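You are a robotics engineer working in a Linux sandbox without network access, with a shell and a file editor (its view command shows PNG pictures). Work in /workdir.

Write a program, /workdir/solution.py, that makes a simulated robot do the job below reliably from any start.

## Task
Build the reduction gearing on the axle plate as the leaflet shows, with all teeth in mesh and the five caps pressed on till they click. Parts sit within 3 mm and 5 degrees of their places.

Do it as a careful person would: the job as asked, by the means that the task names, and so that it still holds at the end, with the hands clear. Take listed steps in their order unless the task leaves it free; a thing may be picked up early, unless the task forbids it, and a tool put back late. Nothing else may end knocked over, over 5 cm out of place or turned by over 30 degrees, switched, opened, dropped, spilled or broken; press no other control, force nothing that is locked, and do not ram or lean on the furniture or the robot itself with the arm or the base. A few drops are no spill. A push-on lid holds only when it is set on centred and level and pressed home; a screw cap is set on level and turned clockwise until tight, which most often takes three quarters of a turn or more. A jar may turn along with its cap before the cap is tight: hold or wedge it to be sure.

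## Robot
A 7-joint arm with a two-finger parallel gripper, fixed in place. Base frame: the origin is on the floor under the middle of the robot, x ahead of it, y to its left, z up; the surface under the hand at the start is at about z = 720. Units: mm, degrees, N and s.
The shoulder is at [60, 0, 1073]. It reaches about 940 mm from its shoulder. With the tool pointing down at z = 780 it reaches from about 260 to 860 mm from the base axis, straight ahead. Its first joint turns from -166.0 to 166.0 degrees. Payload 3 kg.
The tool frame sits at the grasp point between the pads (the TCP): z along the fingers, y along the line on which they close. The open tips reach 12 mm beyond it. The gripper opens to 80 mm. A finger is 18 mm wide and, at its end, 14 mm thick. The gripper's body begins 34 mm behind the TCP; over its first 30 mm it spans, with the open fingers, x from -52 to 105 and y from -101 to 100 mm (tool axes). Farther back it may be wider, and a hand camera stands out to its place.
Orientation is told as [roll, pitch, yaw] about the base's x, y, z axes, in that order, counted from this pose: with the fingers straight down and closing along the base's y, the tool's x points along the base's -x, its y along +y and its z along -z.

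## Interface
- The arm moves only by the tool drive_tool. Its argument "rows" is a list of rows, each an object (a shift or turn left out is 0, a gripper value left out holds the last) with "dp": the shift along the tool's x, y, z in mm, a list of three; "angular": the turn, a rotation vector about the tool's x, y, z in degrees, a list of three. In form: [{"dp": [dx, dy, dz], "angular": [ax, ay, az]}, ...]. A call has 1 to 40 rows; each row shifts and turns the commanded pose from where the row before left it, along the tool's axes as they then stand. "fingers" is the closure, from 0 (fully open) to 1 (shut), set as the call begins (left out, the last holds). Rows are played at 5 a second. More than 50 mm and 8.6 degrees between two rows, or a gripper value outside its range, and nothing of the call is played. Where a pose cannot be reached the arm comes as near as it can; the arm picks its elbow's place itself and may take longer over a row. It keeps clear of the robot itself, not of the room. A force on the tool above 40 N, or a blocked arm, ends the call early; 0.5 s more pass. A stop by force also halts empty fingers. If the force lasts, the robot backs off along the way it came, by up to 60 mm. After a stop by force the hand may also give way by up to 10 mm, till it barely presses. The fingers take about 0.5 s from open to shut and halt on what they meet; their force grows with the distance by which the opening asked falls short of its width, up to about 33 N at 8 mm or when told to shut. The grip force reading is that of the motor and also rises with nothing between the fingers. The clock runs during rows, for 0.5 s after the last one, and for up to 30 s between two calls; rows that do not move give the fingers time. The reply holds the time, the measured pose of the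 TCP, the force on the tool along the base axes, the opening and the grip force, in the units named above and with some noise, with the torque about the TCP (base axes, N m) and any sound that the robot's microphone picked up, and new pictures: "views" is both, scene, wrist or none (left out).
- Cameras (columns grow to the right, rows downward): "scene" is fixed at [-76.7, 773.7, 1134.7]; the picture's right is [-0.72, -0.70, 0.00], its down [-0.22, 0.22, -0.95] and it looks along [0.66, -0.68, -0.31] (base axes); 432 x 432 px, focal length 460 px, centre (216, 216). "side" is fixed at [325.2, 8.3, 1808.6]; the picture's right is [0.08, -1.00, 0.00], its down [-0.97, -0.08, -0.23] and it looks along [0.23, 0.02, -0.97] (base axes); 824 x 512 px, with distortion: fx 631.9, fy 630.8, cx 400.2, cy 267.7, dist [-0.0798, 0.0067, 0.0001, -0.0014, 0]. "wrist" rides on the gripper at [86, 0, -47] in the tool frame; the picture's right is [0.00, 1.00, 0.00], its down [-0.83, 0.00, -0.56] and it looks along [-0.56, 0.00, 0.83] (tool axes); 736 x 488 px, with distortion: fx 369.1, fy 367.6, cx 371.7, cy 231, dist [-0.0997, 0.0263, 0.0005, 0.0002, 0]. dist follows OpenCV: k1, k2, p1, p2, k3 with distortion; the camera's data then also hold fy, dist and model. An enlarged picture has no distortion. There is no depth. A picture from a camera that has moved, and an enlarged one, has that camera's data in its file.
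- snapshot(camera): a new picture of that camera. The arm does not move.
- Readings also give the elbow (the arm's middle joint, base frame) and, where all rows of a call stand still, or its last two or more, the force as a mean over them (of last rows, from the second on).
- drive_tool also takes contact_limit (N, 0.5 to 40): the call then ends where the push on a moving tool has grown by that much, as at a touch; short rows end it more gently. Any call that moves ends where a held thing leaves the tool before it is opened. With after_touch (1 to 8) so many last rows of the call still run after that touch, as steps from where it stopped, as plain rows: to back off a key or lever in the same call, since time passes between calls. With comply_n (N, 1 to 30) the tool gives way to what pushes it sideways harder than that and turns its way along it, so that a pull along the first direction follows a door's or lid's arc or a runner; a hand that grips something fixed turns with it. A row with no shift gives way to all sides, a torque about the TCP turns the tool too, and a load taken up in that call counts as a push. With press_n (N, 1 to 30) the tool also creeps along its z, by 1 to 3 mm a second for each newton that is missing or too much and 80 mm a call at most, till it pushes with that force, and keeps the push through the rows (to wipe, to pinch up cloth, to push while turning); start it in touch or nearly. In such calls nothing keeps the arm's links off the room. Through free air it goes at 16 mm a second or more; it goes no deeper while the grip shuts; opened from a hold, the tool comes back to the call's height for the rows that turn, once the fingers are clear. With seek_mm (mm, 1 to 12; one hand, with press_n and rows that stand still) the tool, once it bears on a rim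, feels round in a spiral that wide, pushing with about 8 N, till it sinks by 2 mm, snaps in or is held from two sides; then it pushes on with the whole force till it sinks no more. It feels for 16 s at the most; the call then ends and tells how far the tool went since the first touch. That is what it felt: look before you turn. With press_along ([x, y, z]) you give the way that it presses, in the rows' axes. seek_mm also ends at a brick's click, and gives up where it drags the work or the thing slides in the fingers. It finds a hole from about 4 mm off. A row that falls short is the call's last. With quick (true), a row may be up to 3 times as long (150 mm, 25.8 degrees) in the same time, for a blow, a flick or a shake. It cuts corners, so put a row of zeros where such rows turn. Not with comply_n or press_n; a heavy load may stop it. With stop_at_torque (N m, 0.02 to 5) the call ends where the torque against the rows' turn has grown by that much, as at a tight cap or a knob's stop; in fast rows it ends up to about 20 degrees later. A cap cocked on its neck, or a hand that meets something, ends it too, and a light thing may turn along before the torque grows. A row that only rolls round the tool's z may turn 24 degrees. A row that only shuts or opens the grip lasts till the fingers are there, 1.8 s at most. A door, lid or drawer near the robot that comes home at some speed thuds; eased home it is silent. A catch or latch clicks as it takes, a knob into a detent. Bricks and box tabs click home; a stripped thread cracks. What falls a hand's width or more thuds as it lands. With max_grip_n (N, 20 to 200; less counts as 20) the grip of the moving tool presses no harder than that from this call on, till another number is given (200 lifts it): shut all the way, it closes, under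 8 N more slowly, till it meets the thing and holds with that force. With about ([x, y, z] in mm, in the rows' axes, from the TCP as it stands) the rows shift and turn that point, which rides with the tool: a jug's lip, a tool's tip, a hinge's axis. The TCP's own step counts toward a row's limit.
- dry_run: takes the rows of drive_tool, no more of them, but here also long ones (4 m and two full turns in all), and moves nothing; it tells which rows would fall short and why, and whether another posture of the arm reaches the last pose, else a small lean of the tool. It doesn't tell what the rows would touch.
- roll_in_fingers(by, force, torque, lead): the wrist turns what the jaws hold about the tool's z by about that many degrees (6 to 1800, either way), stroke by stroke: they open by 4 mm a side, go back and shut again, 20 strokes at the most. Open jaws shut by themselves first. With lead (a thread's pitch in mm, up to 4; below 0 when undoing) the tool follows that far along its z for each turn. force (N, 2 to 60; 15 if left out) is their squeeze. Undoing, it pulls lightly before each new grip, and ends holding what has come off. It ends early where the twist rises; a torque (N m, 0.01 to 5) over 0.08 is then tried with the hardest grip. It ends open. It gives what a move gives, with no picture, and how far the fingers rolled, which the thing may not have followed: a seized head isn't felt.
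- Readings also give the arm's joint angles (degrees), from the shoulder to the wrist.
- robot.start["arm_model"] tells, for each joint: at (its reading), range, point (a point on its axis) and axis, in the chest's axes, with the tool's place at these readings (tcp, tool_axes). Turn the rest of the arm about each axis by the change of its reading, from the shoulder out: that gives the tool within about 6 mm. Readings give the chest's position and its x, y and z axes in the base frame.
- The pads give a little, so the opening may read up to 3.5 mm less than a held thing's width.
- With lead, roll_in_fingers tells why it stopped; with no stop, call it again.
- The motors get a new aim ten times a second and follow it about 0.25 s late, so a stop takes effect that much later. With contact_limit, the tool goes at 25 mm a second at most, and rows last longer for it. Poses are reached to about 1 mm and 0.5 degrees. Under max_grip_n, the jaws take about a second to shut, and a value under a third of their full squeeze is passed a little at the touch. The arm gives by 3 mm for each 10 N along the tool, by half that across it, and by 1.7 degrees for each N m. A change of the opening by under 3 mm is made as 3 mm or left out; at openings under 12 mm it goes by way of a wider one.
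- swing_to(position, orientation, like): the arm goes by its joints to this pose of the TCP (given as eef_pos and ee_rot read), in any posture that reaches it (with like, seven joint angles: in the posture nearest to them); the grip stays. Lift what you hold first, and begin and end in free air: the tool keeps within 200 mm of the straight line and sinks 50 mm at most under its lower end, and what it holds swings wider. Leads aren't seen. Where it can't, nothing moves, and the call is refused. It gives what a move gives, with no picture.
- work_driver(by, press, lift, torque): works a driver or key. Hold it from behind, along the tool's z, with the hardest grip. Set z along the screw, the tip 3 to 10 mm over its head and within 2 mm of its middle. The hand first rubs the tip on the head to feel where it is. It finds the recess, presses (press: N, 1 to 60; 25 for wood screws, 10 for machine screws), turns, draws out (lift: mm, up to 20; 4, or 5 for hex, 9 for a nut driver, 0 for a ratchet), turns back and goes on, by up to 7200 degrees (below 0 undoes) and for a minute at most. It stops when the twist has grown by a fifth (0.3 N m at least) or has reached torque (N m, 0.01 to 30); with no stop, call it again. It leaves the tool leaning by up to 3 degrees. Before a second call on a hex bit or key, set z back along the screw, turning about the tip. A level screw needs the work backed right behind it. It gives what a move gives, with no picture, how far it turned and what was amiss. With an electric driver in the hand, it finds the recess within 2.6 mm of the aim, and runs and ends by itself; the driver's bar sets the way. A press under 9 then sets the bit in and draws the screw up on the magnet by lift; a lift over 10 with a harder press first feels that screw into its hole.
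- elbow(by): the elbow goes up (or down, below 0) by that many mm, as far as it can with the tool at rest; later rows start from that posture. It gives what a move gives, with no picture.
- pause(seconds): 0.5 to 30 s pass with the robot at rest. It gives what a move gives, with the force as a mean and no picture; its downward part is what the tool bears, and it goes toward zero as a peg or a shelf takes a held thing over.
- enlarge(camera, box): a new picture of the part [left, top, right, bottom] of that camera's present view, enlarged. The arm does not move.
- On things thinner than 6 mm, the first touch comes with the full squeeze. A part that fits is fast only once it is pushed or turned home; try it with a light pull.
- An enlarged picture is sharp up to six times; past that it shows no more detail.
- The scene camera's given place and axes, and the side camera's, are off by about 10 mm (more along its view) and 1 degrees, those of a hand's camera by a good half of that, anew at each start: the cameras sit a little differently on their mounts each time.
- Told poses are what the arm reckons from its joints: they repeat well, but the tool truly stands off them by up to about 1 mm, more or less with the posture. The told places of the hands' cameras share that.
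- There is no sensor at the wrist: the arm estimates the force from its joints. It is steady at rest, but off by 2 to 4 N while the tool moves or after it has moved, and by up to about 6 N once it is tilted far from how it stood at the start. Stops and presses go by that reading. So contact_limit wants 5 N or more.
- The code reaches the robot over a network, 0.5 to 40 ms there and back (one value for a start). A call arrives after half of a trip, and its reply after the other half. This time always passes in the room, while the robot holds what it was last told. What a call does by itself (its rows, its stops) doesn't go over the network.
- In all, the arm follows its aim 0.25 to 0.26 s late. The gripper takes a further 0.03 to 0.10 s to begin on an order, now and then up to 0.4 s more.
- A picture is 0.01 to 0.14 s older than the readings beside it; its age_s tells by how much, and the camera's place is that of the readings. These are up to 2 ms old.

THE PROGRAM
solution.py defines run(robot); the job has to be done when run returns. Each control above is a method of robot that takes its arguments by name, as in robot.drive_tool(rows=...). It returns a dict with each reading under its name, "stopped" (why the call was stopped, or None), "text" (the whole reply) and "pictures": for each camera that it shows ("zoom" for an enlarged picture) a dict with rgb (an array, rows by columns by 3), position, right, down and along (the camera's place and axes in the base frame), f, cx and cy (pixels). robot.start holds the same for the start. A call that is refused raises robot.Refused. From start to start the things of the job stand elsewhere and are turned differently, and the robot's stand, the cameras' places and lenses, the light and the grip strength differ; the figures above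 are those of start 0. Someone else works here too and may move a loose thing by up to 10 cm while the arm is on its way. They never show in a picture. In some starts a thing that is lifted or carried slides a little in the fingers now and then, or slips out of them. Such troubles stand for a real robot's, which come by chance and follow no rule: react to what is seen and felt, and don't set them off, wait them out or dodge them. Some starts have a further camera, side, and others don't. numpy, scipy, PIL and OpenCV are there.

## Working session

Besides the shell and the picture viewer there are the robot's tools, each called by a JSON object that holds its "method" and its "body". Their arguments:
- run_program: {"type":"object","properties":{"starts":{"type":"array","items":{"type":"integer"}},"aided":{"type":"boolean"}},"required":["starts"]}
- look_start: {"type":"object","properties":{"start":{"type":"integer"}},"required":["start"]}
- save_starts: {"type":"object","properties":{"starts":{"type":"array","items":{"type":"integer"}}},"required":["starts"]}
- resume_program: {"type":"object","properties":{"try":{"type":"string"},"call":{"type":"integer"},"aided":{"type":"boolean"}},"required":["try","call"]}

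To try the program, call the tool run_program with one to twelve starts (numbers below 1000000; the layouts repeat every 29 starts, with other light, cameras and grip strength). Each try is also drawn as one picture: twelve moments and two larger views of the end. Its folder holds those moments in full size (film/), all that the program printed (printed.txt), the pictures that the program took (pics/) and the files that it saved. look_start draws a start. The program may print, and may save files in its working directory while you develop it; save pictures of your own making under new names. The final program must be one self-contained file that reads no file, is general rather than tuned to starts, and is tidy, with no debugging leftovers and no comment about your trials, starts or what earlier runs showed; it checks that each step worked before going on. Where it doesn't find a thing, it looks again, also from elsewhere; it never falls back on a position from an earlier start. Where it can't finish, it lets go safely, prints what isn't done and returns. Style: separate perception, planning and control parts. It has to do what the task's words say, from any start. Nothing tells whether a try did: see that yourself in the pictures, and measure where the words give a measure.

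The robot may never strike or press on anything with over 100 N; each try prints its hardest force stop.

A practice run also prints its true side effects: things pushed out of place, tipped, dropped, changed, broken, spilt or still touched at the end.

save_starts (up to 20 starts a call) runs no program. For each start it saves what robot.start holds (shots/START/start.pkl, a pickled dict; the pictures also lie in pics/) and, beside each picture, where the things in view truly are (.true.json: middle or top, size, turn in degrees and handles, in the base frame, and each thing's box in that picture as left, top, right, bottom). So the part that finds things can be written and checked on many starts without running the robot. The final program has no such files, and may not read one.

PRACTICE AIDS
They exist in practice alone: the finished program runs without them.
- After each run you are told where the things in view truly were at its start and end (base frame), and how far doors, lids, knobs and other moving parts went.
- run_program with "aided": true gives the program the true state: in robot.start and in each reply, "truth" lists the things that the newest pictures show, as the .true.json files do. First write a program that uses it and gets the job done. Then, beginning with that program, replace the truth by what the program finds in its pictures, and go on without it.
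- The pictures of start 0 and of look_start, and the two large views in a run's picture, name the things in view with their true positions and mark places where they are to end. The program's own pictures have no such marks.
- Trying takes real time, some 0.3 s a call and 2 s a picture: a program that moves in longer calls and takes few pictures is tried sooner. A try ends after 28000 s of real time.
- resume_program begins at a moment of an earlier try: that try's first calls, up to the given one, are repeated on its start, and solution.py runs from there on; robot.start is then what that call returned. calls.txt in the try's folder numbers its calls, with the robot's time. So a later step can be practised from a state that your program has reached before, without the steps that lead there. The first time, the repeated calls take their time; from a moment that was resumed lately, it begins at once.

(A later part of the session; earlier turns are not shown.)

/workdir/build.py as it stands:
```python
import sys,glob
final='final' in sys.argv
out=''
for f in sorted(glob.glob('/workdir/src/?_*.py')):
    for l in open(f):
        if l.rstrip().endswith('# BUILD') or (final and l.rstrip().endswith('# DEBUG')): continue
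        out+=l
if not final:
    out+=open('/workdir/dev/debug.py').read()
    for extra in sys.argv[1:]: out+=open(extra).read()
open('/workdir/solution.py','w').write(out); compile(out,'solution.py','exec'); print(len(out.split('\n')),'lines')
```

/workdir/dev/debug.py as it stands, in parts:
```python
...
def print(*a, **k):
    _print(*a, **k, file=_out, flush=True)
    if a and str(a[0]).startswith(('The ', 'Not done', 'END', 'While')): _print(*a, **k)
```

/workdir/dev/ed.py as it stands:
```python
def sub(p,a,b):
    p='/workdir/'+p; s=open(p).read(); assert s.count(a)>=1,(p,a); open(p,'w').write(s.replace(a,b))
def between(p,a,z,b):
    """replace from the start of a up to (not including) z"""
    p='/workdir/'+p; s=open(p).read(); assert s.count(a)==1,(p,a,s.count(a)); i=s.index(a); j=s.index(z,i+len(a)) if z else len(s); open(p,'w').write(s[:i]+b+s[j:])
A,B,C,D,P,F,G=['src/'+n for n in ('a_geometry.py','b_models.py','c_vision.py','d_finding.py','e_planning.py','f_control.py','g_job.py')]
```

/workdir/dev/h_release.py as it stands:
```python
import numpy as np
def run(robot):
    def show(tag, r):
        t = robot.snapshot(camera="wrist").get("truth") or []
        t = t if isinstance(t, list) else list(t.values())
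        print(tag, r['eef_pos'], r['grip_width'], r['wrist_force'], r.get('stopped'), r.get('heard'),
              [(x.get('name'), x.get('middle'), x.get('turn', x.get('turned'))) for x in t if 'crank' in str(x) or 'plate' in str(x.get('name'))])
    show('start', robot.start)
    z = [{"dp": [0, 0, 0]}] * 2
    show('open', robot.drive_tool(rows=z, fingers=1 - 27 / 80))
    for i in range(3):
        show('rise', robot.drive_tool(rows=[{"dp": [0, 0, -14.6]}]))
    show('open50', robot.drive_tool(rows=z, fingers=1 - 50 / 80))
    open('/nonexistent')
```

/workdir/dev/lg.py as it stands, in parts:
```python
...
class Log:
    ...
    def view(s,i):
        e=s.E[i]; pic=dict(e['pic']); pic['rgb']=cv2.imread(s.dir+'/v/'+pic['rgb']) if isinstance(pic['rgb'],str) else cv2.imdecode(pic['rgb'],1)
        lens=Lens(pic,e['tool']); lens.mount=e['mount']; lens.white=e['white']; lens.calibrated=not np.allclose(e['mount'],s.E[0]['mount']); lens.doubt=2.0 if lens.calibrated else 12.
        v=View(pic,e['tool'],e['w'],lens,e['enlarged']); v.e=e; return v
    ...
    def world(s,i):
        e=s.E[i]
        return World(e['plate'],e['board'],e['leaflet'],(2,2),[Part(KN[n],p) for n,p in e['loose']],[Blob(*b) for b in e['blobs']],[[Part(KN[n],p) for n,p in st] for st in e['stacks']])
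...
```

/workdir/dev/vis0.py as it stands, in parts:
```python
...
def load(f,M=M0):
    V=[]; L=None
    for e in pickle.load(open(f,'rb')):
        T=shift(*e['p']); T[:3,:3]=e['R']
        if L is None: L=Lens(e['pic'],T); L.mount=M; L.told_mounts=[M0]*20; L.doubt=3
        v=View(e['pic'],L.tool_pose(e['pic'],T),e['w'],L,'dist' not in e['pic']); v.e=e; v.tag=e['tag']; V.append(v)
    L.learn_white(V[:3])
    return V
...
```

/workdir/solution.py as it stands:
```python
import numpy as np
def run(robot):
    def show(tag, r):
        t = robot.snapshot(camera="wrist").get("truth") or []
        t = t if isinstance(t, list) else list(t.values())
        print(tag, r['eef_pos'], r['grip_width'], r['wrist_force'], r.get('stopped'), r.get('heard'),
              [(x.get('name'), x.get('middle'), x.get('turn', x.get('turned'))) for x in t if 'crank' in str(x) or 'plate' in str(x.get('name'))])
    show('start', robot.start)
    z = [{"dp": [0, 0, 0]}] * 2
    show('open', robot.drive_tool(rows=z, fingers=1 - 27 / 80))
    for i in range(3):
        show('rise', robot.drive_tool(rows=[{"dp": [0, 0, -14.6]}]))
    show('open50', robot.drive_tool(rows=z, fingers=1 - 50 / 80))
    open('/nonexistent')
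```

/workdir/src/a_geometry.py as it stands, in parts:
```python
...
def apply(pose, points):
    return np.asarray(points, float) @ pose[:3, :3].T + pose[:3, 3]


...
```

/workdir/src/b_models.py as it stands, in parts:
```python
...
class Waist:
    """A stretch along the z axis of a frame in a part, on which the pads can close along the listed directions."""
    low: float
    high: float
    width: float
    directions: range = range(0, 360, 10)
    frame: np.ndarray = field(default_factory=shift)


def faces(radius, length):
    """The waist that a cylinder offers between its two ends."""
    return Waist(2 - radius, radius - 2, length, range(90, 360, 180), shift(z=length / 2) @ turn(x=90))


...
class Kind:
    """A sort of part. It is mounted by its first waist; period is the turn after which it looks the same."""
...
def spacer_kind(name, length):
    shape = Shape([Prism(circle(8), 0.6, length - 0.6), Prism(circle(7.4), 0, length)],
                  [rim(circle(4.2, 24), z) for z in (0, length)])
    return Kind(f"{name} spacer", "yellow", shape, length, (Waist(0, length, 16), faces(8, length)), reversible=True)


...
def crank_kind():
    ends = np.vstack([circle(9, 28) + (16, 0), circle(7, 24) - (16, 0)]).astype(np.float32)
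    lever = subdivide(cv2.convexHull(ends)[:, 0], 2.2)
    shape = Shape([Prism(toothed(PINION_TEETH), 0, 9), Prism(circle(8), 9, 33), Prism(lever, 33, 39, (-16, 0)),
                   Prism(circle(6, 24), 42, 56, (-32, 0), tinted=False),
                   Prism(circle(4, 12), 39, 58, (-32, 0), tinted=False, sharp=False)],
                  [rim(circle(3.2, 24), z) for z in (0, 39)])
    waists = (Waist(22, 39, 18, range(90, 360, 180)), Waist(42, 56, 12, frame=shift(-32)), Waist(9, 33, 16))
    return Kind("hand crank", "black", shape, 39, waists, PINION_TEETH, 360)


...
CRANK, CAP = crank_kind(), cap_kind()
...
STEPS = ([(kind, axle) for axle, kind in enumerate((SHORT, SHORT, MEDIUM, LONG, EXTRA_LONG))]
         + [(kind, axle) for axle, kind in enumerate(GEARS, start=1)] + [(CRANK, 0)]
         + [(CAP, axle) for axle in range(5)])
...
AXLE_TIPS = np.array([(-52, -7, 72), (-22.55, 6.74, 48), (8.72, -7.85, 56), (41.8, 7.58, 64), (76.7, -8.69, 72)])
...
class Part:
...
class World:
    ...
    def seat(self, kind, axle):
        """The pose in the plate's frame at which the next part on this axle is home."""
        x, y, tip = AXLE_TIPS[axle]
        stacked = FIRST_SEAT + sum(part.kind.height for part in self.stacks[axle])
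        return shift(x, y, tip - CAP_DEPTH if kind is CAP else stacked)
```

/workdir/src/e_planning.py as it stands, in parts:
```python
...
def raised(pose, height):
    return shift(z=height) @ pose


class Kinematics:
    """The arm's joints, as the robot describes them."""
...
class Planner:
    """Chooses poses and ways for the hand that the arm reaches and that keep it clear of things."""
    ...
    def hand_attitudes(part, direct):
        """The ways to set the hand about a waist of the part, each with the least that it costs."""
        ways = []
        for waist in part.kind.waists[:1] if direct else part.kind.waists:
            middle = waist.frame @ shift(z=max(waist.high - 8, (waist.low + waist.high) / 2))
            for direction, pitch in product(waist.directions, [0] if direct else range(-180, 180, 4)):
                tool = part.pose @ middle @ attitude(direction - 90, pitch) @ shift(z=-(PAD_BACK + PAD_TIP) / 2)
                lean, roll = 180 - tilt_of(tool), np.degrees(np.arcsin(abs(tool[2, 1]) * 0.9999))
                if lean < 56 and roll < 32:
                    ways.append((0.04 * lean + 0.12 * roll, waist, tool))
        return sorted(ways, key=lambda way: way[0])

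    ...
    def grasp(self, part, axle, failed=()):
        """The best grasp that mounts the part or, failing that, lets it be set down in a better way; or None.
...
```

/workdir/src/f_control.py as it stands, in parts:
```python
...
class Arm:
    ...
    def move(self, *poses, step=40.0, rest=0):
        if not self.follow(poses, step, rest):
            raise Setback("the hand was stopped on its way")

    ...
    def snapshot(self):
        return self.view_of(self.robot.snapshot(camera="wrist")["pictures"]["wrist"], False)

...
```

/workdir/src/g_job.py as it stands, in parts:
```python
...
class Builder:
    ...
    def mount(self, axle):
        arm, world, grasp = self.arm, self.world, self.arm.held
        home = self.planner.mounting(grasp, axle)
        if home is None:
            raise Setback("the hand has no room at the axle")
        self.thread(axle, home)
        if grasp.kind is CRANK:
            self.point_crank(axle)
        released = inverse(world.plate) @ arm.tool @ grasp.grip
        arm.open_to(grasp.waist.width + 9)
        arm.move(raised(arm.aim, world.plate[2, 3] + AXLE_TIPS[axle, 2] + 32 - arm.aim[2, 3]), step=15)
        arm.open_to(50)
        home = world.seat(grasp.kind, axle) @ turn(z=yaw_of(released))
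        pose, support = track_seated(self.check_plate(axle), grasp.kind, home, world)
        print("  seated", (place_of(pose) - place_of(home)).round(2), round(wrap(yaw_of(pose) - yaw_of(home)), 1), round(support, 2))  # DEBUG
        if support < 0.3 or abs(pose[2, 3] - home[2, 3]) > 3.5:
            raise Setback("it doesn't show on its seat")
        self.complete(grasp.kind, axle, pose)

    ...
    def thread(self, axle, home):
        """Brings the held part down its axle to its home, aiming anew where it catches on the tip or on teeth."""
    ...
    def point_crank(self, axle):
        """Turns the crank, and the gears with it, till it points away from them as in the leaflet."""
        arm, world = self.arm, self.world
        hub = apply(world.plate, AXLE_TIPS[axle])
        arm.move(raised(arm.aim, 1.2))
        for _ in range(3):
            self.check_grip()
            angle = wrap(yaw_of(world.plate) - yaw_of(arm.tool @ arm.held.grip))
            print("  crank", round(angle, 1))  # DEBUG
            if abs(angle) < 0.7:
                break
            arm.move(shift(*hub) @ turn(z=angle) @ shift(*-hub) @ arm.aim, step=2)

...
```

{"method": "resume_program", "body": {"try": "033_start217", "call": 461, "aided": true}}

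```text
start 217: the program crashed; ended at 808 s after 11 calls; force stops 0; side effects: none; picture: runs/034_start217/film.png
truly, at the start (base frame, mm): axle plate middle [600.0, -3.0, 756.0], turned -90.0 degrees; short spacer middle [717.0, 62.0, 725.0], turned 57.0 degrees; short spacer middle [733.0, 348.0, 725.0], turned 105.0 degrees; medium spacer middle [411.0, 178.0, 729.0], turned 108.0 degrees; long spacer middle [481.0, 47.0, 733.0], turned -88.0 degrees; extra long spacer middle [544.0, 297.0, 743.0], turned -133.0 degrees; hand crank middle [801.0, 290.0, 749.0], turned 164.0 degrees; red gear middle [766.0, -201.0, 727.0], turned 73.0 degrees; yellow gear middle [459.0, -259.0, 727.0], turned -170.0 degrees; green gear middle [678.0, -162.0, 727.0], turned -88.0 degrees; blue gear middle [755.0, -6.0, 727.0], turned -23.0 degrees; axle cap middle [495.0, -44.0, 727.0], turned -172.0 degrees; axle cap middle [577.0, -338.0, 727.0], turned -20.0 degrees; axle cap middle [517.0, 55.0, 727.0], turned -161.0 degrees; axle cap middle [708.0, -233.0, 727.0], turned -157.0 degrees; axle cap middle [580.0, -208.0, 727.0], turned 157.0 degrees
truly, at the end (base frame, mm): axle plate middle [602.0, -2.0, 756.0], turned -91.0 degrees; short spacer middle [596.0, 50.0, 738.0], turned 124.0 degrees; short spacer middle [609.0, 20.0, 738.0], turned -13.0 degrees; medium spacer middle [594.0, -11.0, 742.0], turned 68.0 degrees; long spacer middle [610.0, -44.0, 746.0], turned 42.0 degrees; extra long spacer middle [592.0, -79.0, 750.0], turned -24.0 degrees; hand crank middle [596.0, 63.0, 772.0], turned -90.0 degrees; red gear middle [609.0, 20.0, 750.0], turned 156.0 degrees; yellow gear middle [594.0, -11.0, 758.0], turned -76.0 degrees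; green gear middle [609.0, -44.0, 766.0], turned -24.0 degrees; blue gear middle [593.0, -78.0, 774.0], turned 42.0 degrees; axle cap middle [495.0, -44.0, 727.0], turned -172.0 degrees; axle cap middle [577.0, -338.0, 727.0], turned -20.0 degrees; axle cap middle [517.0, 55.0, 727.0], turned -161.0 degrees; axle cap middle [708.0, -233.0, 727.0], turned -157.0 degrees; axle cap middle [580.0, -208.0, 727.0], turned 157.0 degrees
start [593.0, 48.5, 780.2] 17.4 [-0.4, -0.5, -1.0] None None [('axle plate', None, None), ('hand crank', None, None)]
open [593.0, 48.5, 780.3] 27.4 [-1.3, -0.9, -1.0] None None [('axle plate', None, None), ('hand crank', None, None)]
rise [593.0, 48.3, 793.7] 27.4 [-1.0, 0.3, -1.9] None None [('axle plate', None, None), ('hand crank', None, None)]
rise [592.7, 48.1, 809.3] 27.4 [-0.6, -0.5, -2.1] None None [('axle plate', None, None), ('hand crank', None, None)]
rise [592.7, 48.7, 823.3] 27.4 [-0.4, 0.1, -2.1] None None [('axle plate', None, None), ('hand crank', None, None)]
open50 [592.8, 48.6, 823.3] 50.3 [-0.2, 0.1, -2.0] None None [('axle plate', None, None), ('hand crank', None, None)]
Traceback (most recent call last):
  File "solution.py", line 14, in run
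    open('/nonexistent')
    ~~~~^^^^^^^^^^^^^^^^
FileNotFoundError: [Errno 2] No such file or directory: '/nonexistent'
```

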